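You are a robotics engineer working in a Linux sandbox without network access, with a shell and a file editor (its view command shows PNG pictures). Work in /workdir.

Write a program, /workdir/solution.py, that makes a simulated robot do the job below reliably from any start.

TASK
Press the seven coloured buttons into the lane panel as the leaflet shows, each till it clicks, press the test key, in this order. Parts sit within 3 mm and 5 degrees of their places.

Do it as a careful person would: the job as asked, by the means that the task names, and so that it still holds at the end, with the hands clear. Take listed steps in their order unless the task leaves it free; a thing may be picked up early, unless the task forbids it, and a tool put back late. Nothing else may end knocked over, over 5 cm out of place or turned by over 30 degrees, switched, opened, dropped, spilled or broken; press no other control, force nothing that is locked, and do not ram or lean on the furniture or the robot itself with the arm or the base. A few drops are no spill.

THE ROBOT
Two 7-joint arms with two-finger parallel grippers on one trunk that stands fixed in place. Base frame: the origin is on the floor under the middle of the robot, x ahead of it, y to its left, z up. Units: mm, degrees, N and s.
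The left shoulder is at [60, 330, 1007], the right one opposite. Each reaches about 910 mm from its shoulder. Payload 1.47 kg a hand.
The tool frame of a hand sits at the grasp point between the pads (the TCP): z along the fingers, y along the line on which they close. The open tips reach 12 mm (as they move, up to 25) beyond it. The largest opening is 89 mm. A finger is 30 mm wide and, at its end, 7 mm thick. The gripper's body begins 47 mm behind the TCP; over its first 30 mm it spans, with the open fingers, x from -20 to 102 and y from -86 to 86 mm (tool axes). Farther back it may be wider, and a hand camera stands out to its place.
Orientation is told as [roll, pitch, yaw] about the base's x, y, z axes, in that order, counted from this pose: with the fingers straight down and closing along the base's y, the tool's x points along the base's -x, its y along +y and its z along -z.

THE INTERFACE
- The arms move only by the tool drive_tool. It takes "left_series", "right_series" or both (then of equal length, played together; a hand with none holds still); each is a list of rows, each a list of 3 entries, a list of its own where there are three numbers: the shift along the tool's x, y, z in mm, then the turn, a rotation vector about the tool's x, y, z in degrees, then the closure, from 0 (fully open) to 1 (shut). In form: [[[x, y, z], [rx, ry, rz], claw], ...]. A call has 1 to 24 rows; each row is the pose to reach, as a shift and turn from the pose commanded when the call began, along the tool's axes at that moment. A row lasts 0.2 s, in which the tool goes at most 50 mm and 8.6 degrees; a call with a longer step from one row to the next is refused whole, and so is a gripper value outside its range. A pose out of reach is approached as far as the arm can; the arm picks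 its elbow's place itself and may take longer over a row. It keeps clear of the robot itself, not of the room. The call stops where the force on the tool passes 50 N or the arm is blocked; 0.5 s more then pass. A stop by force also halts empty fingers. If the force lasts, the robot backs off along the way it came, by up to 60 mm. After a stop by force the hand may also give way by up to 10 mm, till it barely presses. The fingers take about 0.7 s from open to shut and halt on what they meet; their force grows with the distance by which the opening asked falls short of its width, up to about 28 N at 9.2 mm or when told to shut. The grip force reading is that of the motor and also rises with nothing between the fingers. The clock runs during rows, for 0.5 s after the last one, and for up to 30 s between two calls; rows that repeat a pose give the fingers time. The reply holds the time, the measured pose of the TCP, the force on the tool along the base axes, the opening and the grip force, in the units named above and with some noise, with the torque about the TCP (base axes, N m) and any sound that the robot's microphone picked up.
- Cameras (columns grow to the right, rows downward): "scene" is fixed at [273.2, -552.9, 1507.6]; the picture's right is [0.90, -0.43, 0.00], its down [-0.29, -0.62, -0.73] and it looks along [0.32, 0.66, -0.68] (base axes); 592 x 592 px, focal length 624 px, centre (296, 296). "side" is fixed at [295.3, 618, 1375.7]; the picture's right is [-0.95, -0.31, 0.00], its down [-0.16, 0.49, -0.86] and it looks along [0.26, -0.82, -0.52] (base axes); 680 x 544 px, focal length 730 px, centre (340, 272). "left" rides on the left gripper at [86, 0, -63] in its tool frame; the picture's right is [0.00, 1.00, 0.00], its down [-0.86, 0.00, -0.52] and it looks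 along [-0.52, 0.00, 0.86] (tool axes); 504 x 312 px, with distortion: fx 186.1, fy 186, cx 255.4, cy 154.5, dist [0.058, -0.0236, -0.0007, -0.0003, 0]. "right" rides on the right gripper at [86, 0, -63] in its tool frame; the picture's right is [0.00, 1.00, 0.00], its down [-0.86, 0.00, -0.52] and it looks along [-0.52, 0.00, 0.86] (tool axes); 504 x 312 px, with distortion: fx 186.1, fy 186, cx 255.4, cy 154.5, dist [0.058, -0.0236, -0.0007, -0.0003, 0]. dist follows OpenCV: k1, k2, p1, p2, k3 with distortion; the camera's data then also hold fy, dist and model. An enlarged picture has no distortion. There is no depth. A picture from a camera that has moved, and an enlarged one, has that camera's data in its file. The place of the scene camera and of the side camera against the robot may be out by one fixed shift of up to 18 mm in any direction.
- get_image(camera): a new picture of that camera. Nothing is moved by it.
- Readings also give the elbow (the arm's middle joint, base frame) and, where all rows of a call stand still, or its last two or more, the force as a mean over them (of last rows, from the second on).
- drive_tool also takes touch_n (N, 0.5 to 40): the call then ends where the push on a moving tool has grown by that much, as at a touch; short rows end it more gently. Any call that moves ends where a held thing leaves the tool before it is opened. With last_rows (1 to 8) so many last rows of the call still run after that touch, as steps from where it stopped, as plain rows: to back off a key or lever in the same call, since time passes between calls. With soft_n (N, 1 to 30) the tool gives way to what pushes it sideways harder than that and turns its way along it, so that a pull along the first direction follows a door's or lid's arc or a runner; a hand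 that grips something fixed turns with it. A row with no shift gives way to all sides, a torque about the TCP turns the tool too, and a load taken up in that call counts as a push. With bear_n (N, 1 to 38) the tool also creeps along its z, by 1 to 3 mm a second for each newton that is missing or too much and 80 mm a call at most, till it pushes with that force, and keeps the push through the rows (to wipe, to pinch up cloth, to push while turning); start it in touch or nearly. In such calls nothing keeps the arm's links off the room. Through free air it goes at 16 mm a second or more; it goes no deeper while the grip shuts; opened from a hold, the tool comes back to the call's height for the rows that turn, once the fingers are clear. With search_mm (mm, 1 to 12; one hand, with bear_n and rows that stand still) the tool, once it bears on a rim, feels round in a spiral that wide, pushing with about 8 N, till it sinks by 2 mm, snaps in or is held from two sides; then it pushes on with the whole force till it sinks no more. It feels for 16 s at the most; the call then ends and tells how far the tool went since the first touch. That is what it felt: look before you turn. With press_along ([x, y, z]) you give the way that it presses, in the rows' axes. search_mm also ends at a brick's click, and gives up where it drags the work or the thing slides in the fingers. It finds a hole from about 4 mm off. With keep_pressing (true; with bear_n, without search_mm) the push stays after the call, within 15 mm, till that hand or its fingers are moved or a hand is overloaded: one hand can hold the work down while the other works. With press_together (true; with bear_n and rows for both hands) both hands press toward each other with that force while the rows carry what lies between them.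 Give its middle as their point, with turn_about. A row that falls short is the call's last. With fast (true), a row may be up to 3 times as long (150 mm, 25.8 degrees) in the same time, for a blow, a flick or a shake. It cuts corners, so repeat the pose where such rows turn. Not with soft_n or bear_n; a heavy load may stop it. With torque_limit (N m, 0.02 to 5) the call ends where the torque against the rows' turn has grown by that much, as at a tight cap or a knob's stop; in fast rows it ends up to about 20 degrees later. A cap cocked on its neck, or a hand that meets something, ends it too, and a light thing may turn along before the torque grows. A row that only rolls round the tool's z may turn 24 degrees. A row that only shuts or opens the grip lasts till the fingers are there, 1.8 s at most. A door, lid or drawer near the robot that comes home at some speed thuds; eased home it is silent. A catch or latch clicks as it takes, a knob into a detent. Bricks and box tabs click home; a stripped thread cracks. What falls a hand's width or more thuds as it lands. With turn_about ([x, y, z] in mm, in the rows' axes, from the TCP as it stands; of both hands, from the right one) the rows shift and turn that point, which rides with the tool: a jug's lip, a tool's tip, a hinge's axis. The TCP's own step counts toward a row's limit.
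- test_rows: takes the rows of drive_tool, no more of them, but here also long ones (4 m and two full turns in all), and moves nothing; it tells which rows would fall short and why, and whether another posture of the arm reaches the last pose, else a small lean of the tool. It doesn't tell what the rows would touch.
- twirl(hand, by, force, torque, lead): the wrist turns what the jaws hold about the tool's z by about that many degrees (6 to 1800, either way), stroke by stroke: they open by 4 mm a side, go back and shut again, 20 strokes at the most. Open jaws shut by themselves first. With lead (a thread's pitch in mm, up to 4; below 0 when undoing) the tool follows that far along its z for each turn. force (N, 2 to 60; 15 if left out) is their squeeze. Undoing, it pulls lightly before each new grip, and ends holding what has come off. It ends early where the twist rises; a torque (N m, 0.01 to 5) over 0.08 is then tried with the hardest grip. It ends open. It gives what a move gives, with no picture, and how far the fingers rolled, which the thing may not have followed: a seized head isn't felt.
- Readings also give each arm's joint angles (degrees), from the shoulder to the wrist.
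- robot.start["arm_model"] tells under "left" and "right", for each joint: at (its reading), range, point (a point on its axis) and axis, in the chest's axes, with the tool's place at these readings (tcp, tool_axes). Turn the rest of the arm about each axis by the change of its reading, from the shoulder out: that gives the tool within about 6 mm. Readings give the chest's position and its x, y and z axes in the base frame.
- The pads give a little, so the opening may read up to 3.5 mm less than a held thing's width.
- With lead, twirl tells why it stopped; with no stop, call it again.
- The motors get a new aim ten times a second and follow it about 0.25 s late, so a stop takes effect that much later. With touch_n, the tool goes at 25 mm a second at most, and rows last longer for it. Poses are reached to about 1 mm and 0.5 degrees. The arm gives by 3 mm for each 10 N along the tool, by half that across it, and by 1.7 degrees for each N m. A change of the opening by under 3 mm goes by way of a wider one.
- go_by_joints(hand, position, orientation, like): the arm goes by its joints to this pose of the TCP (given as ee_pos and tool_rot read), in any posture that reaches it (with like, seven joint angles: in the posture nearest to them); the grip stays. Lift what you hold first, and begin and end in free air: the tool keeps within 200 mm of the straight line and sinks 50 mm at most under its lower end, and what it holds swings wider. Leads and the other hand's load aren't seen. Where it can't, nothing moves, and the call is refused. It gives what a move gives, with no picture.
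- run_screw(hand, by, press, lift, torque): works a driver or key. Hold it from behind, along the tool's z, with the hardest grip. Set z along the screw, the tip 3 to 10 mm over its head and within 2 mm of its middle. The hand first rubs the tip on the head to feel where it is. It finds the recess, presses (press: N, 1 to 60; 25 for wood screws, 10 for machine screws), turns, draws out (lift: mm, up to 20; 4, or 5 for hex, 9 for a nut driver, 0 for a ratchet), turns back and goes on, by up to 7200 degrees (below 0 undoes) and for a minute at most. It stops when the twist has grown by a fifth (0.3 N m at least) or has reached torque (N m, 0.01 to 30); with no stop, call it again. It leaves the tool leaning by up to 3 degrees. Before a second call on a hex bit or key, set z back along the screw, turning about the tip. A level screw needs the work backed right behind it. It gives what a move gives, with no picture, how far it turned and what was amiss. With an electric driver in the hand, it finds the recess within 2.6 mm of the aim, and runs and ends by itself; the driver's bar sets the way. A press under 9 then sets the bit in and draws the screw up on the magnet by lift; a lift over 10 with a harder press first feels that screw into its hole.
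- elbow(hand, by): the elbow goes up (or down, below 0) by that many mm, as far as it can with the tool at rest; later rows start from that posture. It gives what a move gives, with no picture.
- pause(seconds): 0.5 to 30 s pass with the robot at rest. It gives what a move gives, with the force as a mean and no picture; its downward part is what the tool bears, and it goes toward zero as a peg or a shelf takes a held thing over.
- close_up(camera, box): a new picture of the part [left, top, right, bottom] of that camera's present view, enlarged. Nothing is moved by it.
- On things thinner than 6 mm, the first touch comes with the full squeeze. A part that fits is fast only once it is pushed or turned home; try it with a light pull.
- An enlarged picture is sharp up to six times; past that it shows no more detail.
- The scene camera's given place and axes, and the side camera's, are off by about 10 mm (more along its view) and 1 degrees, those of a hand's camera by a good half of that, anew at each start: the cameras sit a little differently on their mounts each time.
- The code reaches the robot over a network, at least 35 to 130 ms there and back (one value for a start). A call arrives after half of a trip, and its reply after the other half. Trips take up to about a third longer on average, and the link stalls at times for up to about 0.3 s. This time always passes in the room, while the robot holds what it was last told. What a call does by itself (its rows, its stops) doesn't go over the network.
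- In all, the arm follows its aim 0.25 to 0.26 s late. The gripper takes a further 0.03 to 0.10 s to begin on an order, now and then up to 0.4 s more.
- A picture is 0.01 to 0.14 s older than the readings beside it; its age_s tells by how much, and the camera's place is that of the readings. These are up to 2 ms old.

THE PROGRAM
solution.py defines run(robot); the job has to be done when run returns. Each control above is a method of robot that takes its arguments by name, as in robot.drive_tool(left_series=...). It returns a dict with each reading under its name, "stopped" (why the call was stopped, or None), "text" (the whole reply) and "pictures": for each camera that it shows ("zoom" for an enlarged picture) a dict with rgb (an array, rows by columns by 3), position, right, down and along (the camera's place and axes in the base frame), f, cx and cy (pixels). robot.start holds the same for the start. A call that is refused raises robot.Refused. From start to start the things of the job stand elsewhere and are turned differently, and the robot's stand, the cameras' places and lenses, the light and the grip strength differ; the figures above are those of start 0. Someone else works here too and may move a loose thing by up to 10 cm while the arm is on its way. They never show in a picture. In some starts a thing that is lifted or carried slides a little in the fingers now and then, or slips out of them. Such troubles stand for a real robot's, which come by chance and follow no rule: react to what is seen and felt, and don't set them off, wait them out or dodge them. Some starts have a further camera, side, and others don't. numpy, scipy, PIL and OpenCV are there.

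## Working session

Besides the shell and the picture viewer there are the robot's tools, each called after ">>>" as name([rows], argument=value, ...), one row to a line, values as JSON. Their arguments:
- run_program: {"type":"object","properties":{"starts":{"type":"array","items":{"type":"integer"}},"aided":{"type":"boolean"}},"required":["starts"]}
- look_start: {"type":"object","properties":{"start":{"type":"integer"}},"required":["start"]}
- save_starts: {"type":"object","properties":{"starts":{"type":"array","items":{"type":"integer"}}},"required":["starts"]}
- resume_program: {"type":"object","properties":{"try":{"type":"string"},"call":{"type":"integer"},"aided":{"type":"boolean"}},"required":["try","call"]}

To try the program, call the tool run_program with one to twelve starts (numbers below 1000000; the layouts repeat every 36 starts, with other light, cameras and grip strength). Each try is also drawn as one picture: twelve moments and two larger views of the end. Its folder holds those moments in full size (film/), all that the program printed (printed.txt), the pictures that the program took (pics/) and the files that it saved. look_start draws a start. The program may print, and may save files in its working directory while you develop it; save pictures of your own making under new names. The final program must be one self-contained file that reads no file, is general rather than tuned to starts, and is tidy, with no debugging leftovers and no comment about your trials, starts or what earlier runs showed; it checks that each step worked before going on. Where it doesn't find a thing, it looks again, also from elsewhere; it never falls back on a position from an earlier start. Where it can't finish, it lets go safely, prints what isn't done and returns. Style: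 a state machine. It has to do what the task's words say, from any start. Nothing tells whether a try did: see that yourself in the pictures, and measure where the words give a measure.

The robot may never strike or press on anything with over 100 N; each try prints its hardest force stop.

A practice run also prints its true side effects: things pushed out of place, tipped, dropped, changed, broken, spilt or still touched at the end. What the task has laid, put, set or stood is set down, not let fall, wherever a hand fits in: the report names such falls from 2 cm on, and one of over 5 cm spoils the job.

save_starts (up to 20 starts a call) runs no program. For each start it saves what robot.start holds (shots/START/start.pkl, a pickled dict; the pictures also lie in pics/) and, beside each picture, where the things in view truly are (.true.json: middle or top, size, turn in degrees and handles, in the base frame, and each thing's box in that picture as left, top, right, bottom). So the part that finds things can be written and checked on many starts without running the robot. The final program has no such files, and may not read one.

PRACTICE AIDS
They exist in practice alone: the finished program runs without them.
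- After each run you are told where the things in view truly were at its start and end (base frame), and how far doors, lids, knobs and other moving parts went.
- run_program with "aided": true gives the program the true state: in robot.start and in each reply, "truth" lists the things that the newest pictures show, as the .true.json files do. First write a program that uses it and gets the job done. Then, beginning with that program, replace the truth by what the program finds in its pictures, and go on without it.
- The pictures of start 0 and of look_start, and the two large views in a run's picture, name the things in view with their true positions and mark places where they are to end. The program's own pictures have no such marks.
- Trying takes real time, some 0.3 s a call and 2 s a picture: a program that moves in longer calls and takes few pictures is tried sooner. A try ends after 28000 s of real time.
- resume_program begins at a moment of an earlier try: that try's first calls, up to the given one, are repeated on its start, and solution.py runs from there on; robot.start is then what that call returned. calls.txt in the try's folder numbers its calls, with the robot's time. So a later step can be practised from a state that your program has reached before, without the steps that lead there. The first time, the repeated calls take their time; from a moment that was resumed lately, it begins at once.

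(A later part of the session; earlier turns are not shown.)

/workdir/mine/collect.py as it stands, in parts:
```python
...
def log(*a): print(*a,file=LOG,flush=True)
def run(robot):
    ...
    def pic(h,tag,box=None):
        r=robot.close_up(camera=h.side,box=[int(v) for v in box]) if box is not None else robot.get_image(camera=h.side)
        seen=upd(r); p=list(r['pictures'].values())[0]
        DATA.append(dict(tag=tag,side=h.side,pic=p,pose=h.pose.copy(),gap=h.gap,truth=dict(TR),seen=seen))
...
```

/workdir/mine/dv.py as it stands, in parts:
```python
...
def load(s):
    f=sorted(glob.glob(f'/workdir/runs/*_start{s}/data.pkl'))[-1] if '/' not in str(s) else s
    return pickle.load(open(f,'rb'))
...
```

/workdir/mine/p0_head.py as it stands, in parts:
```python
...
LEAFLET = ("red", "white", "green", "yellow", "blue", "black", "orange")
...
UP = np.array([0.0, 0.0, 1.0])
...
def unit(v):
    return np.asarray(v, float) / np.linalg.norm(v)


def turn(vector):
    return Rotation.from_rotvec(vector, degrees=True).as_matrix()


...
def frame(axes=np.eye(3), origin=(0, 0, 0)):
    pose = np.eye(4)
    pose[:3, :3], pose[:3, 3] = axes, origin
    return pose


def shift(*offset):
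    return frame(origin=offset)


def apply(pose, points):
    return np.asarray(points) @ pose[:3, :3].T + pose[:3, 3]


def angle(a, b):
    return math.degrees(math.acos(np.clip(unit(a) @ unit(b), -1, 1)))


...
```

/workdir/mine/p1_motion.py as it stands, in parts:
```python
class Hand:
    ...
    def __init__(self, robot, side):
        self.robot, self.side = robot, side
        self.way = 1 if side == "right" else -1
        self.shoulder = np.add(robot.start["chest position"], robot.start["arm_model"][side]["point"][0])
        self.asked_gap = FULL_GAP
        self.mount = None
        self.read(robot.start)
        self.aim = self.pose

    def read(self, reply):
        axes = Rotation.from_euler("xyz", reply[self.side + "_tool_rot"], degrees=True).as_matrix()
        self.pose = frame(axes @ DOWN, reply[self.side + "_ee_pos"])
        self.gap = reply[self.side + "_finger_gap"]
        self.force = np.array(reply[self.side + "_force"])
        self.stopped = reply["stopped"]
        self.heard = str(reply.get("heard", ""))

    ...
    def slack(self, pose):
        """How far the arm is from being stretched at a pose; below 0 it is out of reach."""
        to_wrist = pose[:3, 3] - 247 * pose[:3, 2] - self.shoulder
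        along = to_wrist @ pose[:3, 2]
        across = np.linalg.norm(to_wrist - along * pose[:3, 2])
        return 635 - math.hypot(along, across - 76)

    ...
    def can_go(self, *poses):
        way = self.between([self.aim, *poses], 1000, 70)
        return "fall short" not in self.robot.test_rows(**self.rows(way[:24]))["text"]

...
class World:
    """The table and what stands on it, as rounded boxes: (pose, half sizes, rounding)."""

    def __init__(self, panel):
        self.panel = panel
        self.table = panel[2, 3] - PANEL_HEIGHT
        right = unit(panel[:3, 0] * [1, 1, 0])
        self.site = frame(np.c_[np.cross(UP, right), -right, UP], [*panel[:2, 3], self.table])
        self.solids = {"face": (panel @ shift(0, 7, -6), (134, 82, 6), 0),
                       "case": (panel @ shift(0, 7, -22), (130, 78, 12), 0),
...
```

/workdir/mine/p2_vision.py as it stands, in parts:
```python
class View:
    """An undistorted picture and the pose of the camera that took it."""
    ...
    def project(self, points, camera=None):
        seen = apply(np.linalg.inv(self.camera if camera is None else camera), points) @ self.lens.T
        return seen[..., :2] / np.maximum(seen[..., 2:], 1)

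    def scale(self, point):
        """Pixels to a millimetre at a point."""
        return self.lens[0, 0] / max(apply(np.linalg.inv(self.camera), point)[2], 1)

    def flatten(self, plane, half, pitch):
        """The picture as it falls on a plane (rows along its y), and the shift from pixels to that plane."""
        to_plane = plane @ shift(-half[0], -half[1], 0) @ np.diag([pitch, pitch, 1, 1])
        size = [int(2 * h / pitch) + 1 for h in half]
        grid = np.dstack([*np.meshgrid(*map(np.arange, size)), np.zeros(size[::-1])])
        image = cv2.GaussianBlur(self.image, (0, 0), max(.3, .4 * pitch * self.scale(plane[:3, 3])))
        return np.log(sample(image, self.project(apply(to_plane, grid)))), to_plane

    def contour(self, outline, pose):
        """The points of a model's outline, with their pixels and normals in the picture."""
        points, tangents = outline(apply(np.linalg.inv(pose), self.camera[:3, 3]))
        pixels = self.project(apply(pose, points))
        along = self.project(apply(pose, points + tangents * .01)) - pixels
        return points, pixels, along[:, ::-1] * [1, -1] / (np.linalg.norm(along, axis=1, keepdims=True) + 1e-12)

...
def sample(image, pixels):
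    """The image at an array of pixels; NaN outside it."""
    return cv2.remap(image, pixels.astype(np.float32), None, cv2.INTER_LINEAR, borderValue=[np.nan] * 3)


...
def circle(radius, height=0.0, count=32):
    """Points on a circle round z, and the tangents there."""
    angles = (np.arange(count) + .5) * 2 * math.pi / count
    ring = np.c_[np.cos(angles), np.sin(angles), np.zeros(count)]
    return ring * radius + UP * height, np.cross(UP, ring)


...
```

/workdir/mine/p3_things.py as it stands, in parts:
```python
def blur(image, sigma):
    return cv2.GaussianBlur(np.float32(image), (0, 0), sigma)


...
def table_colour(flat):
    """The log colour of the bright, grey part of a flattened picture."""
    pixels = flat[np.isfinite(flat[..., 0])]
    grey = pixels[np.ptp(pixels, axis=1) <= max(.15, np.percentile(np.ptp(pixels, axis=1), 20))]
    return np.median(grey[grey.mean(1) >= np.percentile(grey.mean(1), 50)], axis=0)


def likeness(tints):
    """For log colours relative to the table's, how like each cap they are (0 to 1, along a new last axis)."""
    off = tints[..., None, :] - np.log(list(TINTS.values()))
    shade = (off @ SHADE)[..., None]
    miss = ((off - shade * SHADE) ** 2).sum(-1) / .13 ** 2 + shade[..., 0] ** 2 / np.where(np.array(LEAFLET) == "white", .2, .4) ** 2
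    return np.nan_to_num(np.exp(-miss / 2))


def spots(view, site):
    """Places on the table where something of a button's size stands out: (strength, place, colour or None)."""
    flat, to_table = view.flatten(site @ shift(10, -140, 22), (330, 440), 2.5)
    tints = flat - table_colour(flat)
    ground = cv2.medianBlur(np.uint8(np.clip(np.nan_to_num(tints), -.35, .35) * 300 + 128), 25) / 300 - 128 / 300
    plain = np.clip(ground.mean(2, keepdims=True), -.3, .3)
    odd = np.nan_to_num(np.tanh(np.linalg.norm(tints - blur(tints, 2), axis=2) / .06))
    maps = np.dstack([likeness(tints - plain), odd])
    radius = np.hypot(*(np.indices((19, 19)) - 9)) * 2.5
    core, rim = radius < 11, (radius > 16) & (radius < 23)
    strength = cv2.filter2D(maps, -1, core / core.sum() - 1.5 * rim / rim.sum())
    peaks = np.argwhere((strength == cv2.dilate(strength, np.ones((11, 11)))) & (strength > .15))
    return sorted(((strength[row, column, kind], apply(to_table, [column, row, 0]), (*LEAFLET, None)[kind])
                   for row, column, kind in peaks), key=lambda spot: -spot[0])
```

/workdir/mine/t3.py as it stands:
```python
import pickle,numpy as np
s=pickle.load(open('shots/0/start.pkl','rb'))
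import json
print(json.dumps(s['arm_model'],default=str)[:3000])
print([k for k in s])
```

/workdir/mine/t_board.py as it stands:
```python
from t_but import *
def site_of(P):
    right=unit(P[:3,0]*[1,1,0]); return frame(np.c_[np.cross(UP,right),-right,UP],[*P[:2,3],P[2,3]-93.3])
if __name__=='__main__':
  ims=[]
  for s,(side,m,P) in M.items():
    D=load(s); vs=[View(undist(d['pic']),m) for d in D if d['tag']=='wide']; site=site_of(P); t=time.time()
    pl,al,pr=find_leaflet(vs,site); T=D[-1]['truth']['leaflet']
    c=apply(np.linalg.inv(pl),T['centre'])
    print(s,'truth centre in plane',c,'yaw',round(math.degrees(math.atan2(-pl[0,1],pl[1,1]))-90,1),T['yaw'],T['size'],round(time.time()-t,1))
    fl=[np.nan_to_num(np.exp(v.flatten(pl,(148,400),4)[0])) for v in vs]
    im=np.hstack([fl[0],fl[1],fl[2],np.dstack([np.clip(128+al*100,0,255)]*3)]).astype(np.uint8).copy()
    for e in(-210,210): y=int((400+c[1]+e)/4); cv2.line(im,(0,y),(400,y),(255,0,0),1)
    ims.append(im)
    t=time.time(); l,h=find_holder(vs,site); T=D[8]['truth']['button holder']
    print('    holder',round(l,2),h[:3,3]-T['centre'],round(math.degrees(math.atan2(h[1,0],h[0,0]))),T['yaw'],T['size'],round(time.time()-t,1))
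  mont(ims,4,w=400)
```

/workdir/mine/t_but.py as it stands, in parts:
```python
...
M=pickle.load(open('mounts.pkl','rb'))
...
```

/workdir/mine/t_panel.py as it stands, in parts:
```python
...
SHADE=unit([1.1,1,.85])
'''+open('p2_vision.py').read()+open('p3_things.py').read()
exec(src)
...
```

View /workdir/mine/m.png

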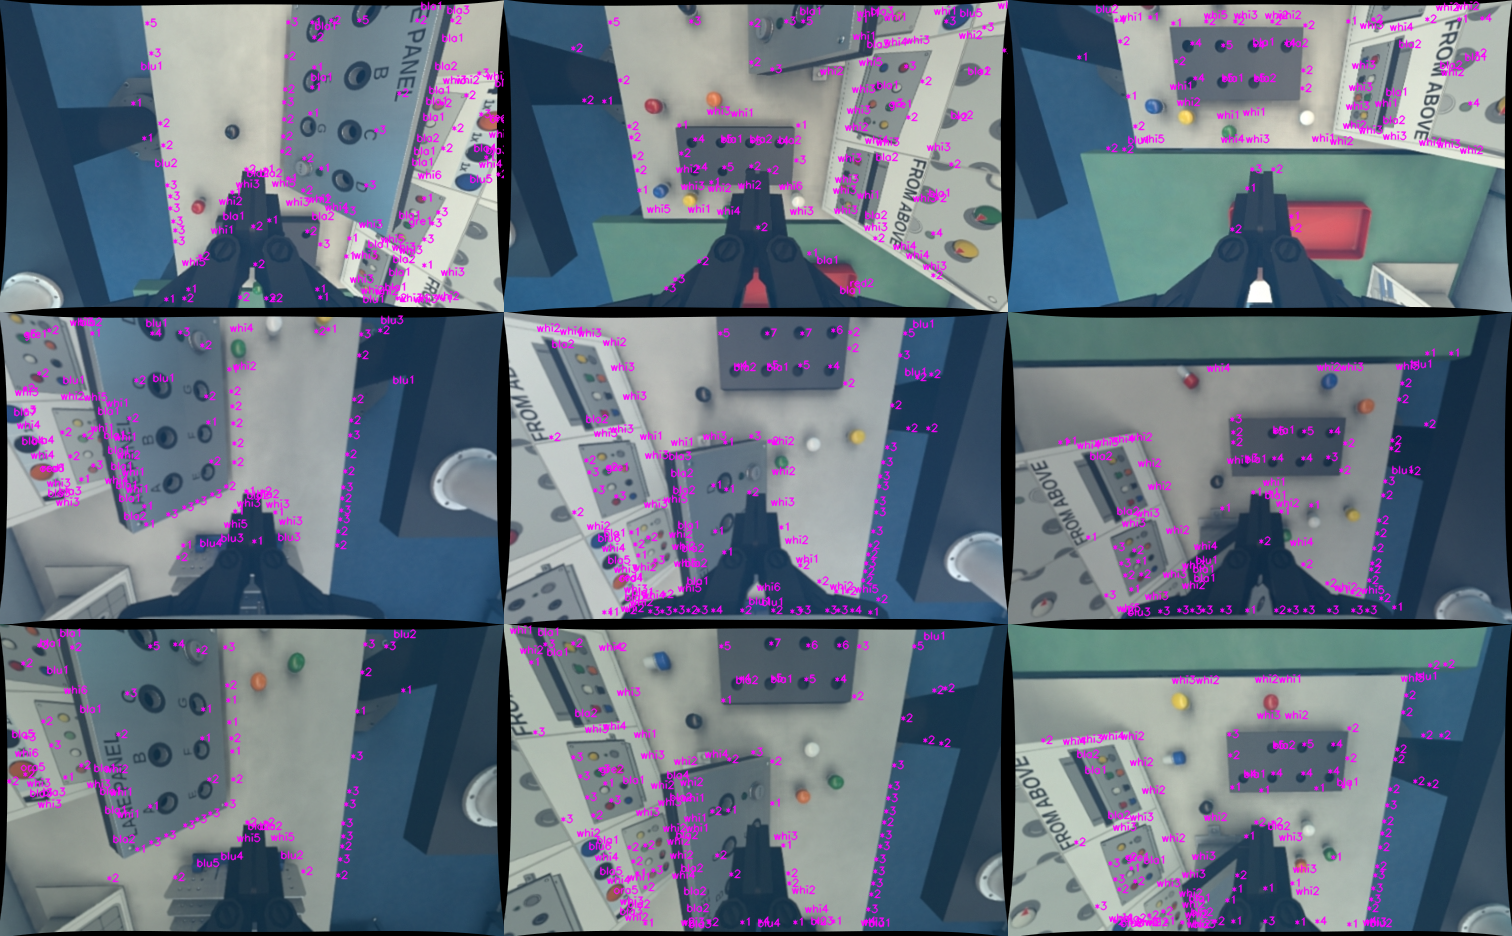

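```bash
cd /workdir/mine; python3 - <<'E'
s=open('p3_things.py').read()
s=s[:s.index("def spots(")]
s+='''def spots(view, site):
    """Places on the table where a patch of a cap's size and colour stands out: (strength, place, colour)."""
    flat, to_table = view.flatten(site @ shift(10, -140, 22), (330, 440), 2.5)
    tints = flat - table_colour(flat)
    bare = (np.ptp(tints, axis=2) < .12) & (tints.mean(2) > -.35)
    ground = blur(np.where(bare, tints.mean(2), 0), 10) / (blur(bare, 10) + .01)
    maps = likeness(tints - ground[..., None])
    offsets = np.moveaxis(np.indices((19, 19)) - 9, 0, 2) * 2.5

    def mean_round(centre, radius):
        disc = np.linalg.norm(offsets - centre, axis=2) < radius
        return cv2.filter2D(maps, -1, disc / disc.sum())

    beside = np.sort([mean_round(centre, 4) for centre in circle(19, count=8)[0][:, :2]], axis=0)
    strength = mean_round(0, 11) - beside[-2]
    peaks = np.argwhere((strength == cv2.dilate(strength, np.ones((11, 11)))) & (strength > .1))
    return [(strength[row, column, kind], apply(to_table, [column, row, 0]), LEAFLET[kind]) for row, column, kind in peaks]


def cap_points(eye):
    """Points on the part of a button's cap that faces an eye in its own frame."""
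    ring = circle(1, count=24)[0]
    points = np.vstack([ring * 11.6 + UP * height for height in (5, 9, 13)] + [ring * 9 + UP * 16, ring[::2] * 4 + UP * 17.5])
    normals = np.vstack([ring] * 3 + [ring * .45 + UP * .9, ring[::2] * .2 + UP])
    return points[normals @ unit(eye) > .25]


class Closeup:
    """A view prepared for weighing guesses at the pose of a button near a place."""

    def __init__(self, view, place):
        self.view, self.scale = view, view.scale(place)
        logs = np.log(view.image)
        self.tints = logs - table_colour(logs[::4, ::4])
        smooth = blur(logs, max(.8, .22 * self.scale))
        slopes = (cv2.Sobel(smooth, -1, 1, 0) + 1j * cv2.Sobel(smooth, -1, 0, 1)) * self.scale / 8
        self.tensor = np.dstack([(slopes ** 2).real.sum(2), (slopes ** 2).imag.sum(2), (np.abs(slopes) ** 2).sum(2)])
        self.sharp, self.soft = self.tensor.astype(np.float32), blur(self.tensor, .6 * self.scale)

    def along(self, field, pose, shifts):
        """For each shift in the picture and each point of the outline, how well an edge runs along it."""
        _, pixels, normals = self.view.contour(button_outline, pose)
        cosine, sine, power = np.moveaxis(sample(field, pixels + shifts[:, None]), 2, 0)
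        across, down = normals.T
        return np.nan_to_num((cosine * (across ** 2 - down ** 2) + sine * 2 * across * down) / (power + .035 ** 2))

    def cap(self, pose):
        """The pixels of the cap."""
        return self.view.project(apply(pose, cap_points(apply(np.linalg.inv(pose), self.view.camera[:3, 3]))))

    def guesses(self, poses, colour, reach):
        """Each pose moved, at its height, to where it suits the picture best, with its merit."""
        ticks = np.arange(-reach, reach + .1) * self.scale
        shifts = np.array(list(itertools.product(ticks, ticks)))
        tint = likeness(self.tints)[..., LEAFLET.index(colour), None].repeat(3, 2).astype(np.float32)
        eye = self.view.camera[:3, 3]
        for pose in poses:
            merit = (self.along(self.soft, pose, shifts) - .3).sum(1)
            if len(cap := self.cap(pose)):
                merit += .4 * np.nan_to_num(sample(tint, cap + shifts[:, None])[..., 0] - .3).sum(1)
            pixel = self.view.project(pose[:3, 3]) + shifts[merit.argmax()]
            ray = self.view.camera[:3, :3] @ np.linalg.solve(self.view.lens, [*pixel, 1])
            yield merit.max(), frame(pose[:3, :3], eye + ray * (pose[2, 3] - eye[2]) / ray[2])


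def judge(closeups, pose):
    """A pose's merit, the share of its outline borne out by the worst view, and how like each colour its cap is."""
    support = [closeup.along(closeup.sharp, pose, np.zeros((1, 2)))[0] for closeup in closeups]
    tints = [sample(closeup.tints, cap[None])[0] for closeup in closeups if len(cap := closeup.cap(pose))]
    likes = likeness(np.vstack(tints + [np.full((2, 3), np.nan)]))
    return sum((part - .3).sum() for part in support) + .4 * (likes - .3).sum(0).max(), min(map(np.mean, support)), likes.mean(0)


def resting(tilt, azimuth, place, ground):
    """A button's pose when it rests on the ground with its cap's middle over a place."""
    axes = turn([0, 0, azimuth]) @ turn([0, tilt, 0])
    height = (PROFILE @ [abs(axes[2, 0]), -axes[2, 2]]).max()
    return frame(axes, [*(place[:2] - 9 * axes[:2, 2]), ground + height])


def recognise(views, place, grounds, colour):
    """The button near a place that suits the views best: its pose, support and likeness to each colour."""
    closeups = [Closeup(view, place) for view in views]
    stances = [(0, 0), (180, 0), *itertools.product((90, 125, 153), range(0, 360, 15))]
    poses = [resting(*stance, place, ground) for stance in stances for ground in grounds]
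    results = []
    for closeup in closeups:
        guesses = list(closeup.guesses(poses, colour, 14))
        for _, guess in guesses[:2 * len(grounds)] + sorted(guesses[2 * len(grounds):], key=lambda guess: -guess[0])[:4]:
            pose = fit(views, button_outline, guess, np.array([4, 4, 4, 6, 6, 0]), (3, 2, 1.2, .7, .5))
            results.append((*judge(closeups, pose), pose))
    return max(results, key=lambda result: result[0])
'''
open('p3_things.py','w').write(s)
E
cat > t_rec.py <<'E'
from t_board import *
ims=[];lab=[]
for s,(side,m,P) in M.items():
    D=load(s); table=P[2,3]-93.3
    for i,d in enumerate(D[:-1]):
        c=d['tag'].split()
        if c[0]=='top' and D[i+1]['tag']=='pre '+c[1]:
            t=d['truth'][c[1]+' lane button']; t2=D[i+1]['truth'][c[1]+' lane button']
            if c[1] not in('white','black') and t['tilt']==0 and t2==t and i%4: continue
            vs=[View(e['pic'],m if d['side']==side else np.eye(4)) for e in D[i:i+2]]; t0=time.time()
            me,sup,likes,p=recognise(vs,np.add(t['centre'],[5,-4,0]),[table],c[1])
            print(s,c[1],'' if d['side']==side else 'UNCAL','' if t2==t else 'MOVED',t['tilt'],'merit %.0f sup %.2f'%(me,sup),LEAFLET[likes.argmax()],np.sort(likes)[-2:],p[:3,3]-t['centre'],'tilt %.1f'%angle(p[:3,2],UP),round(time.time()-t0,1))
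E
python3 t_rec.py
```

```text
36 white   0 merit 136 sup 0.75 white [0.01 0.57] [-0.22 -0.03 -0.55] tilt 0.9 3.7
36 black   0 merit 148 sup 0.84 black [0.04 0.49] [-0.85  0.81 -0.44] tilt 0.9 3.3
39 red UNCAL  90 merit 189 sup 0.78 red [0.04 0.5 ] [-0.64 -2.4  -0.01] tilt 88.8 2.9
39 white UNCAL  0 merit 122 sup 0.69 white [0.01 0.39] [ 0.54 -2.29  1.11] tilt 2.6 2.8
39 black UNCAL  0 merit 139 sup 0.79 black [0.06 0.36] [ 1.16 -1.96  0.63] tilt 3.4 2.8
44 white  MOVED 0 merit 26 sup -0.00 white [0.01 0.06] [0.48 0.23 8.25] tilt 170.5 3.3
47 white   0 merit 109 sup 0.63 white [0.01 0.59] [-0.17  0.27 -0.56] tilt 0.3 3.0
47 black   0 merit 156 sup 0.87 black [0.03 0.55] [1.11 0.59 0.47] tilt 3.6 3.8
58 green  MOVED 0 merit -5 sup -0.13 green [0.09 0.24] [0.08 1.36 0.56] tilt 2.1 4.1
58 black   0 merit 152 sup 0.87 black [0.04 0.58] [0.68 0.49 1.  ] tilt 2.2 3.1
41 white   5 merit 161 sup 0.87 white [0.01 0.38] [-0.3   0.03 -0.06] tilt 4.3 3.2
41 black   0 merit 154 sup 0.87 black [0.03 0.51] [-0.14  0.17  0.4 ] tilt 2.7 3.6
50 white   0 merit 127 sup 0.75 white [0.   0.55] [1.12 0.33 0.53] tilt 1.5 3.5
50 black   0 merit 166 sup 0.84 black [0.03 0.51] [0.94 0.92 0.66] tilt 2.9 3.4
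31415 white   0 merit 117 sup 0.67 white [0.01 0.35] [ 1.49  0.01 -0.16] tilt 2.0 3.9
31415 black   0 merit 156 sup 0.85 black [0.05 0.57] [ 2.09  0.34 -0.03] tilt 3.8 3.5
15 black   0 merit 161 sup 0.81 black [0.04 0.66] [-0.6  -0.52  0.08] tilt 2.1 4.3
29 black   0 merit 155 sup 0.85 black [0.03 0.56] [0.31 0.9  0.03] tilt 0.4 4.2
29 orange   0 merit 165 sup 0.82 orange [0.08 0.62] [0.41 0.21 0.47] tilt 2.8 3.1
13 white   0 merit 129 sup 0.74 white [0.01 0.42] [ 0.61 -0.7  -0.27] tilt 0.3 3.7
13 blue  MOVED 0 merit 43 sup 0.01 white [0.  0.1] [ 0.74 -1.02  8.46] tilt 172.7 3.7
20 white   0 merit 129 sup 0.75 white [0.01 0.62] [ 0.38 -0.31  0.41] tilt 2.1 3.8
```

```bash
cd /workdir/mine; mkdir -p old; mv p0_head.py p1_motion.py p2_vision.py p3_things.py collect.py base.py t_*.py t1.py t2.py t3.py old/; 
cat > a_head.py <<'E'
"""Press the seven coloured buttons into the lane panel, then press its test key.

Frames (mm, degrees): the panel's has its origin amid the holes, x to the right, y up the face and z out of it;
a button's has its origin under the chrome ring and z towards the cap; the site's lies on the table below the
panel's origin, with x away from the robot.
"""
import functools
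import itertools
import math
from typing import NamedTuple

import cv2
import numpy as np
from scipy.ndimage import gaussian_filter1d
from scipy.optimize import least_squares, minimize
from scipy.spatial.transform import Rotation

# The leaflet's colours for holes A to G, each with its red, green and blue relative to the table's.
TINTS = {"red": (.97, .46, .55), "white": (1.25, 1.25, 1.25), "green": (.43, .72, .6), "yellow": (1.18, 1.03, .56),
         "blue": (.41, .61, .95), "black": (.39, .46, .55), "orange": (1.16, .71, .56)}
COLOURS = list(TINTS)
SHADE = np.array([.64, .58, .5])

HOLES = np.array([(x, y, 0.0) for y in (30, -30) for x in (-90, -30, 30, 90)][:7])
RING = 14.3
KEY = np.array([90.0, -30.0, 9.0])
LAMP = np.array([90.0, -4.0, 1.0])
PANEL_LEAN, PANEL_HEIGHT = 55, 93.3
BOARD_LEAN, BOARD = 63, (148, 210, 3)
HOLDER = (100, 52, 12)
PROFILE = np.array([(0, -18), (6.5, -18), (8, -16), (8, -.01), (12, 0), (12, 3), (11.6, 3.01), (11.6, 14.5),
                    (8.5, 16.3), (4.4, 17.5), (0, 18)])

TIP = 25.0
FULL_GAP, WORK_GAP = 89.0, 34.0
HOVER, LIFT = 40, 35
UP = np.array([0.0, 0.0, 1.0])
DOWN = np.diag([-1.0, 1.0, -1.0])


class Setback(Exception):
    """A step did not go as it should."""


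# ---------------------------------------------------------------- geometry

def unit(vector):
    return np.asarray(vector, float) / np.linalg.norm(vector)


def turn(vector):
    return Rotation.from_rotvec(vector, degrees=True).as_matrix()


def turn_vector(matrix):
    return Rotation.from_matrix(matrix).as_rotvec(degrees=True)


def frame(axes=np.eye(3), origin=(0, 0, 0)):
    pose = np.eye(4)
    pose[:3, :3], pose[:3, 3] = axes, origin
    return pose


def shift(*offset):
    return frame(origin=offset)


def spin(*vector):
    return frame(turn(vector))


def nudge(change):
    return frame(turn(change[3:]), change[:3])


def apply(pose, points):
    return np.asarray(points) @ pose[:3, :3].T + pose[:3, 3]


def within(pose, points):
    """Points told in the frame of a pose."""
    return (np.asarray(points) - pose[:3, 3]) @ pose[:3, :3]


def distance(a, b):
    return np.linalg.norm(a[:3, 3] - b[:3, 3])


def angle(a, b):
    return math.degrees(math.acos(np.clip(unit(a) @ unit(b), -1, 1)))


def heading(vector):
    return math.degrees(math.atan2(vector[1], vector[0]))


def swing(a, b):
    """The rotation vector of the shortest turn from direction a to direction b."""
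    normal = np.cross(a, b)
    return angle(a, b) * (unit(normal) if np.linalg.norm(normal) > 1e-9 else np.array([1.0, 0, 0]))


def aligned(pose, other):
    """A pose taken by the shortest turn onto another's origin and z axis."""
    return frame(turn(swing(pose[:3, 2], other[:3, 2])) @ pose[:3, :3], other[:3, 3])


def attitude(lean_x, lean_y, roll):
    """Tool axes: fingers down, rolled about themselves, then leant about the base's x and y."""
    return turn([lean_x, lean_y, 0]) @ DOWN @ turn([0, 0, roll])


def circle(radius, count=32):
    """Points on a circle round z, and the tangents there."""
    angles = (np.arange(count) + .5) * 2 * math.pi / count
    ring = np.c_[np.cos(angles), np.sin(angles), np.zeros(count)]
    return ring * radius, np.c_[-ring[:, 1], ring[:, 0], ring[:, 2]]


def resting(tilt, azimuth, place, ground):
    """A button's pose when it rests on the ground with the middle of its cap over a place."""
    axes = turn([0, 0, azimuth]) @ turn([0, tilt, 0])
    height = (PROFILE @ [abs(axes[2, 0]), -axes[2, 2]]).max()
    return frame(axes, [*(place[:2] - 9 * axes[:2, 2]), ground + height])
E
cat > d_motion.py <<'E'


# ---------------------------------------------------------------- arms

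class Hand:
    """One arm with its gripper and camera."""

    def __init__(self, robot, side):
        self.robot, self.side = robot, side
        self.way = 1 if side == "right" else -1
        self.shoulder = np.add(robot.start["chest position"], robot.start["arm_model"][side]["point"][0])
        self.home = frame(attitude(0, -15, self.way * 120), [320, -self.way * 470, 1070])
        self.asked_gap = WORK_GAP
        self.mount, self.panel = np.eye(4), None
        self.read(robot.start)
        self.wide = View(robot.start["pictures"][side])
        self.eye = np.linalg.inv(self.pose) @ self.wide.camera

    def read(self, reply):
        axes = Rotation.from_euler("xyz", reply[self.side + "_tool_rot"], degrees=True).as_matrix()
        self.pose = frame(axes @ DOWN, reply[self.side + "_ee_pos"])
        self.gap = reply[self.side + "_finger_gap"]
        self.last_joint = reply[self.side + "_joint angles"][-1]
        self.stopped = reply["stopped"]
        self.heard = str(reply.get("heard", ""))

    def look(self, target=None, half=0):
        """A picture of all that the camera sees, or an enlarged one of `half` mm round a target."""
        size = np.array(self.wide.image.shape[1::-1])
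        box = np.r_[0, 0, size]
        if target is not None:
            self.wide.camera = self.pose @ self.eye @ self.mount
            reach = np.minimum(half * self.wide.scale(target) / size[1], .5) * size
            middle = np.clip(self.wide.project(target), reach, size - reach)
            box = np.r_[middle - reach, middle + reach]
        reply = self.robot.close_up(camera=self.side, box=[round(edge) for edge in box])
        return View(reply["pictures"]["zoom"], self.mount)

    def viewpoint(self, target, direction, away, roll):
        """The tool pose from which the camera sees a target along a direction, clear of the fingers."""
        axes = attitude(*swing(-UP, direction)[:2], self.way * roll) @ turn([0, 12, 0])
        return frame(axes, target - away * unit(direction) - axes @ (self.eye @ self.mount)[:3, 3])

    def flange(self, pose):
        return pose[:3, 3] - 247 * pose[:3, 2] - self.shoulder

    def easiest_roll(self, pose):
        return self.way * 180 - heading(self.flange(pose))

    def coordinates(self, pose):
        """Position, lean and roll of a pose, the roll counted as the last joint's range has it."""
        lean = swing(-UP, pose[:3, 2])
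        roll = heading((turn(lean) @ DOWN).T @ pose[:3, 0])
        middle = self.easiest_roll(pose) + (self.way * self.last_joint / 2 if pose is self.pose else 0)
        return np.r_[pose[:3, 3], lean[:2], middle + (roll - middle + 180) % 360 - 180]

    def slack(self, pose):
        """How far the arm is from being stretched at a pose; below 0 it is out of reach."""
        flange = self.flange(pose)
        along = flange @ pose[:3, 2]
        return 635 - math.hypot(along, math.sqrt(flange @ flange - along ** 2) - 76)

    def strain(self, pose):
        """How awkward a pose is for the arm; infinite where it cannot be taken."""
        if pose[2, 2] > -.3 or self.slack(pose) < 0:
            return np.inf
        twist = abs(self.coordinates(pose)[5] - self.easiest_roll(pose))
        return np.inf if twist > 165 else (twist / 60) ** 2 + max(0, 40 - self.slack(pose)) / 10

    def forearm(self, pose):
        """Balls (centre and radius) that cover the wrist and the lower forearm."""
        flange, axis = self.flange(pose), pose[:3, 2]
        outward = unit(flange * [1, 1, 0]) + UP * .5
        wrist = flange - 76 * unit(outward - outward @ axis * axis)
        span = np.linalg.norm(wrist)
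        bend = math.acos(min(1, (span ** 2 + 351 ** 2 - 298 ** 2) / (2 * span * 351)))
        to_elbow = math.sin(bend) * unit(UP * span ** 2 - wrist * wrist[2]) - math.cos(bend) * wrist / span
        return np.c_[self.shoulder + wrist + np.outer((0, 100, 200), to_elbow), (85, 70, 65)]

    def between(self, start, goal, step, turn_step=8):
        """Poses along the way from start to goal."""
        a, b = self.coordinates(start), self.coordinates(goal)
        turning = np.linalg.norm((b - a)[3:5]) + abs(b[5] - a[5])
        count = max(1, math.ceil(distance(start, goal) / step), math.ceil(turning / turn_step))
        return [frame(attitude(*c[3:]), c[:3]) for c in np.linspace(a, b, count + 1)[1:]]

    def rows(self, poses):
        steps = [np.linalg.inv(self.pose) @ pose for pose in poses]
        closure = 1 - self.asked_gap / FULL_GAP
        return {self.side + "_series": [[s[:3, 3].tolist(), turn_vector(s[:3, :3]).tolist(), closure] for s in steps]}

    def can_go(self, *poses):
        way = [pose for leg in itertools.pairwise([self.pose, *poses]) for pose in self.between(*leg, 1000, 70)]
        try:
            return "fall short" not in self.robot.test_rows(**self.rows(way))["text"]
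        except self.robot.Refused:
            return False

    def drive(self, poses, **options):
        """Run rows through closely spaced poses; tells whether they ran to their end."""
        heard = ""
        for first in range(0, len(poses), 22):
            part = poses[first:first + 22]
            self.read(self.robot.drive_tool(**self.rows(part + part[-1:] * 2), **options))
            heard = self.heard = heard + self.heard
            if self.stopped:
                break
        return not self.stopped

    def go(self, *poses, step=36):
        """Move through free air by way of the poses."""
        way = [pose for a, b in itertools.pairwise([self.pose, *poses]) for pose in self.between(a, b, step) + [b]]
        if not self.drive(way[:-1]) or distance(self.pose, poses[-1]) > 12:
            raise Setback(f"the {self.side} hand did not get through ({self.stopped})")

    def settle(self, pose):
        """Move a short way, and correct what is left of the error."""
        for _ in range(3):
            self.go(pose, step=15)
            if distance(self.pose, pose) < .4:
                break

    def feel(self, pose, force, step):
        """Move slowly towards a pose; tells whether something was touched."""
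        return not self.drive(self.between(self.pose, pose, step), touch_n=force)

    def set_gap(self, gap):
        self.asked_gap = gap
        self.drive([self.pose] * 2)

    def wait(self, seconds):
        self.read(self.robot.pause(seconds=seconds))


def hand_points(gap):
    """Points on the hand's surface (tool frame), each with the distance that it should keep."""
    half = gap / 2
    parts = [((-37, 37), (-50, 50), (-160, -85), 19, 6), ((-26, 26), (-51, 51), (-85, -45), 15, 5),
             ((-56, -30), (-18, 18), (-120, -76), 15, 5), ((72, 110), (-18, 18), (-102, -58), 15, 5),
             ((35, 72), (-6, 6), (-125, -88), 15, 6), ((-42, 42), (-42, 42), (-280, -160), 30, 8)]
    for side in (1, -1):
        parts += [((-15, 15), (side * half, side * (half + 7)), (-17, TIP), 7.5, 0),
                  ((-8, 8), (side * (half + 7), side * (half + 13)), (-25, 17), 9, 0),
                  ((-14, 14), (side * half, side * (half + 20)), (-45, -17), 10, 1),
                  ((-7, 7), (side * (half + 20), side * (half + 50)), (-70, -32), 15, 2)]
    clouds = []
    for *spans, spacing, margin in parts:
        ticks = [np.linspace(a, b, math.ceil(abs(b - a) / spacing) + 1) for a, b in spans]
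        grid = np.array(list(itertools.product(*ticks)))
        skin = grid[((grid == grid.min(0)) | (grid == grid.max(0))).any(1)]
        clouds.append(np.c_[skin, np.full(len(skin), margin)])
    return np.vstack(clouds)


EMPTY_HAND = hand_points(WORK_GAP)


def loaded_hand(grip):
    """The same for a hand that carries a button."""
    return np.vstack([EMPTY_HAND, np.c_[apply(grip, np.outer((-10, 0, 9), UP)), (13, 15, 17)]])


# ---------------------------------------------------------------- planning

class World:
    """The table and what stands on it, as rounded boxes: (pose, half sizes, rounding)."""

    def __init__(self, panel):
        self.panel = panel
        self.table = panel[2, 3] - PANEL_HEIGHT
        self.site = frame(turn([0, 0, heading(-panel[:3, 2])]), [*panel[:2, 3], self.table])
        self.solids = {"face": (panel @ shift(0, 7, -6), (134, 82, 6), 0),
                       "case": (panel @ shift(0, 7, -22), (130, 78, 12), 0),
                       "stand": (self.site @ shift(38, 0, 40), (40, 118, 40), 0),
                       "foot": (self.site @ shift(20, 0, 2), (62, 125, 2), 0),
                       "lugs": (self.site @ shift(35, 0, 3), (12, 148, 3), 0),
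                       "key": (panel @ shift(*KEY) @ shift(0, 0, -5), (12, 12, 5), 0),
                       "board": (self.board(90, 0), (BOARD[0], 500, BOARD[2]), 0)}
        self.loose = []

    def board(self, away, yaw):
        """The middle of a leaflet board whose foot stands so far behind the panel."""
        return self.site @ shift(away, -80, 0) @ spin(0, 0, yaw) @ spin(0, -BOARD_LEAN, 0) @ shift(BOARD[0], 0, 0)

    def clearance(self, balls, loose=True):
        """The least distance between the balls (centre and radius) and the things on the table."""
        least = np.inf
        buttons = [(shift(*place[:2], self.table + 20), (0, 0, 6), 14) for place in self.loose if loose]
        for pose, half, rounding in [*self.solids.values(), *buttons]:
            out = np.abs(within(pose, balls[:, :3])) - half
            outside = np.maximum(out, 0)
            gaps = np.sqrt(np.einsum("ij,ij->i", outside, outside)) - balls[:, 3]
            least = min(least, gaps.min() - rounding if outside.any(1).all() else -1)
        return least

    def sees(self, eye, place):
        """Whether the view from an eye to a place passes the fixed things."""
        ray = place + np.outer(np.arange(25, 300, 4), unit(eye - place))
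        return self.clearance(np.c_[ray, np.full(len(ray), 3)], loose=False) > 0

    def room(self, hand, poses, points=EMPTY_HAND):
        """What the arm has to spare at the worst of the poses. The table's height is sure, so it counts more."""
        balls = np.vstack([np.c_[apply(pose, points[:, :3]), points[:, 3]] for pose in poses] + list(map(hand.forearm, poses)))
        height = balls[:, 2] - balls[:, 3] - self.table
        return min(4 * height.min(), self.clearance(balls[height < 290], True)) if 0 < height.min() < 290 else height.min()

    def routes(self, hand, start, goal, points=EMPTY_HAND):
        """Lists of poses that lead clear of everything from start to goal, the low and short ones first."""
        def raised(pose, height):
            return shift(0, 0, max(0, self.table + height - pose[2, 3])) @ pose

        def in_front(pose, height):
            x, y, z = within(self.site, pose[:3, 3])
            return frame(pose[:3, :3], apply(self.site, [min(x, -140), y, max(z, height)]))

        needed = min(10, max(self.room(hand, [goal], points), 2) - 1, self.room(hand, [start], points) - 1)
        options = [[]]
        for height in (100, 170, 240, 310):
            a, b, before_a, before_b = raised(start, height), raised(goal, height), in_front(start, height), in_front(goal, height)
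            options += [[a], [b], [before_a], [before_b], [a, b], [a, before_b], [before_a, b], [before_a, before_b],
                        [a, before_a, before_b], [before_a, before_b, b]]
        for vias in options:
            legs = (hand.between(*leg, 14, 6) for leg in itertools.pairwise([start, *vias, goal]))
            if all(min(map(hand.slack, way)) > -5 and all(self.room(hand, way[k:k + 6], points) >= needed for k in range(0, len(way), 6))
                   for way in legs):
                yield [*vias, goal]


def grip(lean, across, depth, height=9):
    """A button's pose in the tool frame: its cap leant towards the camera, a point of its axis between the pads."""
    return shift(across, 0, depth) @ spin(0, 180 - lean, 0) @ shift(0, 0, -height)


# Grips with their costs. Those that seat a button keep the pads above its ring; the last ones hold the stem.
SEATING_GRIPS = [(0, grip(0, 0, 19.5))] + [(cost, grip(side * lean, -side * across, 21))
                                           for cost, lean, across in ((5, 12, 7), (9, 24, 9)) for side in (1, -1)]
TURNING_GRIPS = ([(abs(lean) / 12 + abs(across) / 3, grip(side * lean, across, 19))
                  for lean in (0, 12, 24, 36, 48, 60, 66, 78, 90, 102, 114, 126) for side in (1, -1)[:1 + bool(lean)] for across in (0, 7, -7)]
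                 + [(10 + lean / 12, grip(side * (180 - lean), side * min(8, lean / 2), 20, -10))
                    for lean in (0, 12, 24, 36) for side in (1, -1)[:1 + bool(lean)]])


class Plan(NamedTuple):
    """One carry: the tool's poses when it takes and puts the button, and how many carries are to follow."""
    cost: float
    hand: Hand
    grip: np.ndarray
    take: np.ndarray
    put: np.ndarray
    follow: int


class Planner:
    """Finds carries that bring a button into its hole, if need be by way of laying it down and standing it up."""

    def __init__(self, world, hands, hole):
        self.world, self.hands, self.hole = world, hands, hole
        self.leads_on, self.puts = functools.cache(self.leads_on), functools.cache(self.puts)
        grid = [apply(world.site, [x, y, 0]) for x in (-120, -155, -190) for y in range(-150, 151, 50)]
        free = [(world.clearance(np.r_[place + 20 * UP, 0][None]), place) for place in grid]
        free.sort(key=lambda entry: np.linalg.norm(within(world.site, entry[1]) + [140, 0, 0]) / 6 - min(entry[0], 70))
        self.places = [place for room, place in free if room > 35]

    def holds(self, hand, grip, button):
        """Tool poses, with their costs, in which a hand can come to and leave a button that is at a pose."""
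        button = resting(angle(button[:3, 2], UP), heading(button[:3, 2]), np.zeros(3), 0) @ np.eye(4) if False else \
            frame(resting(angle(button[:3, 2], UP), heading(button[:3, 2]), np.zeros(3), 0)[:3, :3], button[:3, 3])
        found = []
        for tool in button @ SPINS @ np.linalg.inv(grip):
            hover = tool @ shift(0, 0, -HOVER)
            if (strain := hand.strain(tool)) < np.inf and hand.slack(hover) > 0:
                room = self.world.room(hand, [tool])
                if room > 1.5 and (room := min(room, self.world.room(hand, [tool @ shift(0, 0, -HOVER / 2), hover]))) > 1.5:
                    found.append((strain - min(room, 12), tool))
        return sorted(found, key=lambda entry: entry[0])

    def leads_on(self, place, azimuth, follow):
        button = resting(90 * (follow - 1), azimuth, self.places[place], self.world.table)
        return any(True for _ in self.carries(button, follow - 1))

    def puts(self, hand, number, follow):
        """Tool poses, with their costs, that put a button in its hole, stand it up or lay it down."""
        grip = (TURNING_GRIPS if follow else SEATING_GRIPS)[number][1]
        if not follow:
            return self.holds(hand, grip, hand.panel @ shift(*self.hole))
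        stances = [(0, 0)] if follow == 1 else itertools.product((90, 105, 120), range(0, 360, 45))
        found = []
        for (tilt, azimuth), place in itertools.product(stances, range(len(self.places))[:12 // follow ** 2]):
            holds = self.holds(hand, grip, resting(tilt, azimuth, self.places[place], self.world.table))
            if holds and self.leads_on(place, azimuth, follow):
                found += [(cost + place / 2 + tilt / 10, tool) for cost, tool in holds[:4]]
                if len(found) >= 6:
                    break
        return sorted(found, key=lambda entry: entry[0])

    def carries(self, button, follow):
        for hand, (number, (cost, grip)) in itertools.product(self.hands, enumerate(TURNING_GRIPS if follow else SEATING_GRIPS)):
            for take_cost, take in self.holds(hand, grip, button)[:6]:
                for put_cost, put in self.puts(hand, number, follow)[:6]:
                    rolling = abs(hand.coordinates(take)[5] - hand.coordinates(put)[5])
                    yield Plan(cost + take_cost + put_cost + rolling / 60, hand, grip, take, put, follow)


SPINS = np.array([spin(0, 0, degrees) for degrees in range(0, 360, 15)])
E
python3 - <<'E'
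s=open('d_motion.py').read()
a=s.index("        button = resting(angle(button[:3, 2], UP), heading(button[:3, 2]), np.zeros(3), 0) @ np.eye(4) if False")
b=s.index("        found = []\n        for tool in button")
s=s[:a]+"        button = frame(turn([0, 0, heading(button[:3, 2])]) @ turn([0, angle(button[:3, 2], UP), 0]), button[:3, 3])\n"+s[b:]
open('d_motion.py','w').write(s)
E
python3 - <<'E'
import json,glob
print(open('/workdir/shots/3/pics/'+sorted(__import__('os').listdir('/workdir/shots/3/pics'))[0]).read()[:300] if 0 else sorted(__import__('os').listdir('/workdir/shots/3/pics')))
print(open(glob.glob('/workdir/shots/3/pics/*scene.true.json')[0]).read()[:700])
E
```

```text
['000_left.json', '000_left.png', '000_left.true.json', '000_right.json', '000_right.png', '000_right.true.json', '000_scene.json', '000_scene.png', '000_scene.true.json', '000_side.json', '000_side.png', '000_side.true.json']
{"time_s": 0.0, "things": [{"name": "red lane button", "centre": [663.0, -189.0, 752.0], "size": [24.0, 24.0, 36.0], "yaw": -138.0, "tilt": 90, "foot_top_z": [738.0, 766.0], "box": [454, 477, 481, 503]}, {"name": "white lane button", "centre": [441.0, 73.0, 758.0], "size": [24.0, 24.0, 36.0], "yaw": -32.0, "tilt": 0, "foot_top_z": [740.0, 776.0], "box": [310, 343, 323, 363]}, {"name": "green lane button", "centre": [494.0, 105.0, 758.0], "size": [24.0, 24.0, 36.0], "yaw": -43.0, "tilt": 0, "foot_top_z": [740.0, 776.0], "box": [339, 332, 353, 351]}, {"name": "yellow lane button", "centre": [366.0, 61.0, 758.0], "size": [24.0, 24.0, 36.0], "yaw": 80.0, "tilt": 0, "foot_top_z": [740.0, 776.0], 
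```

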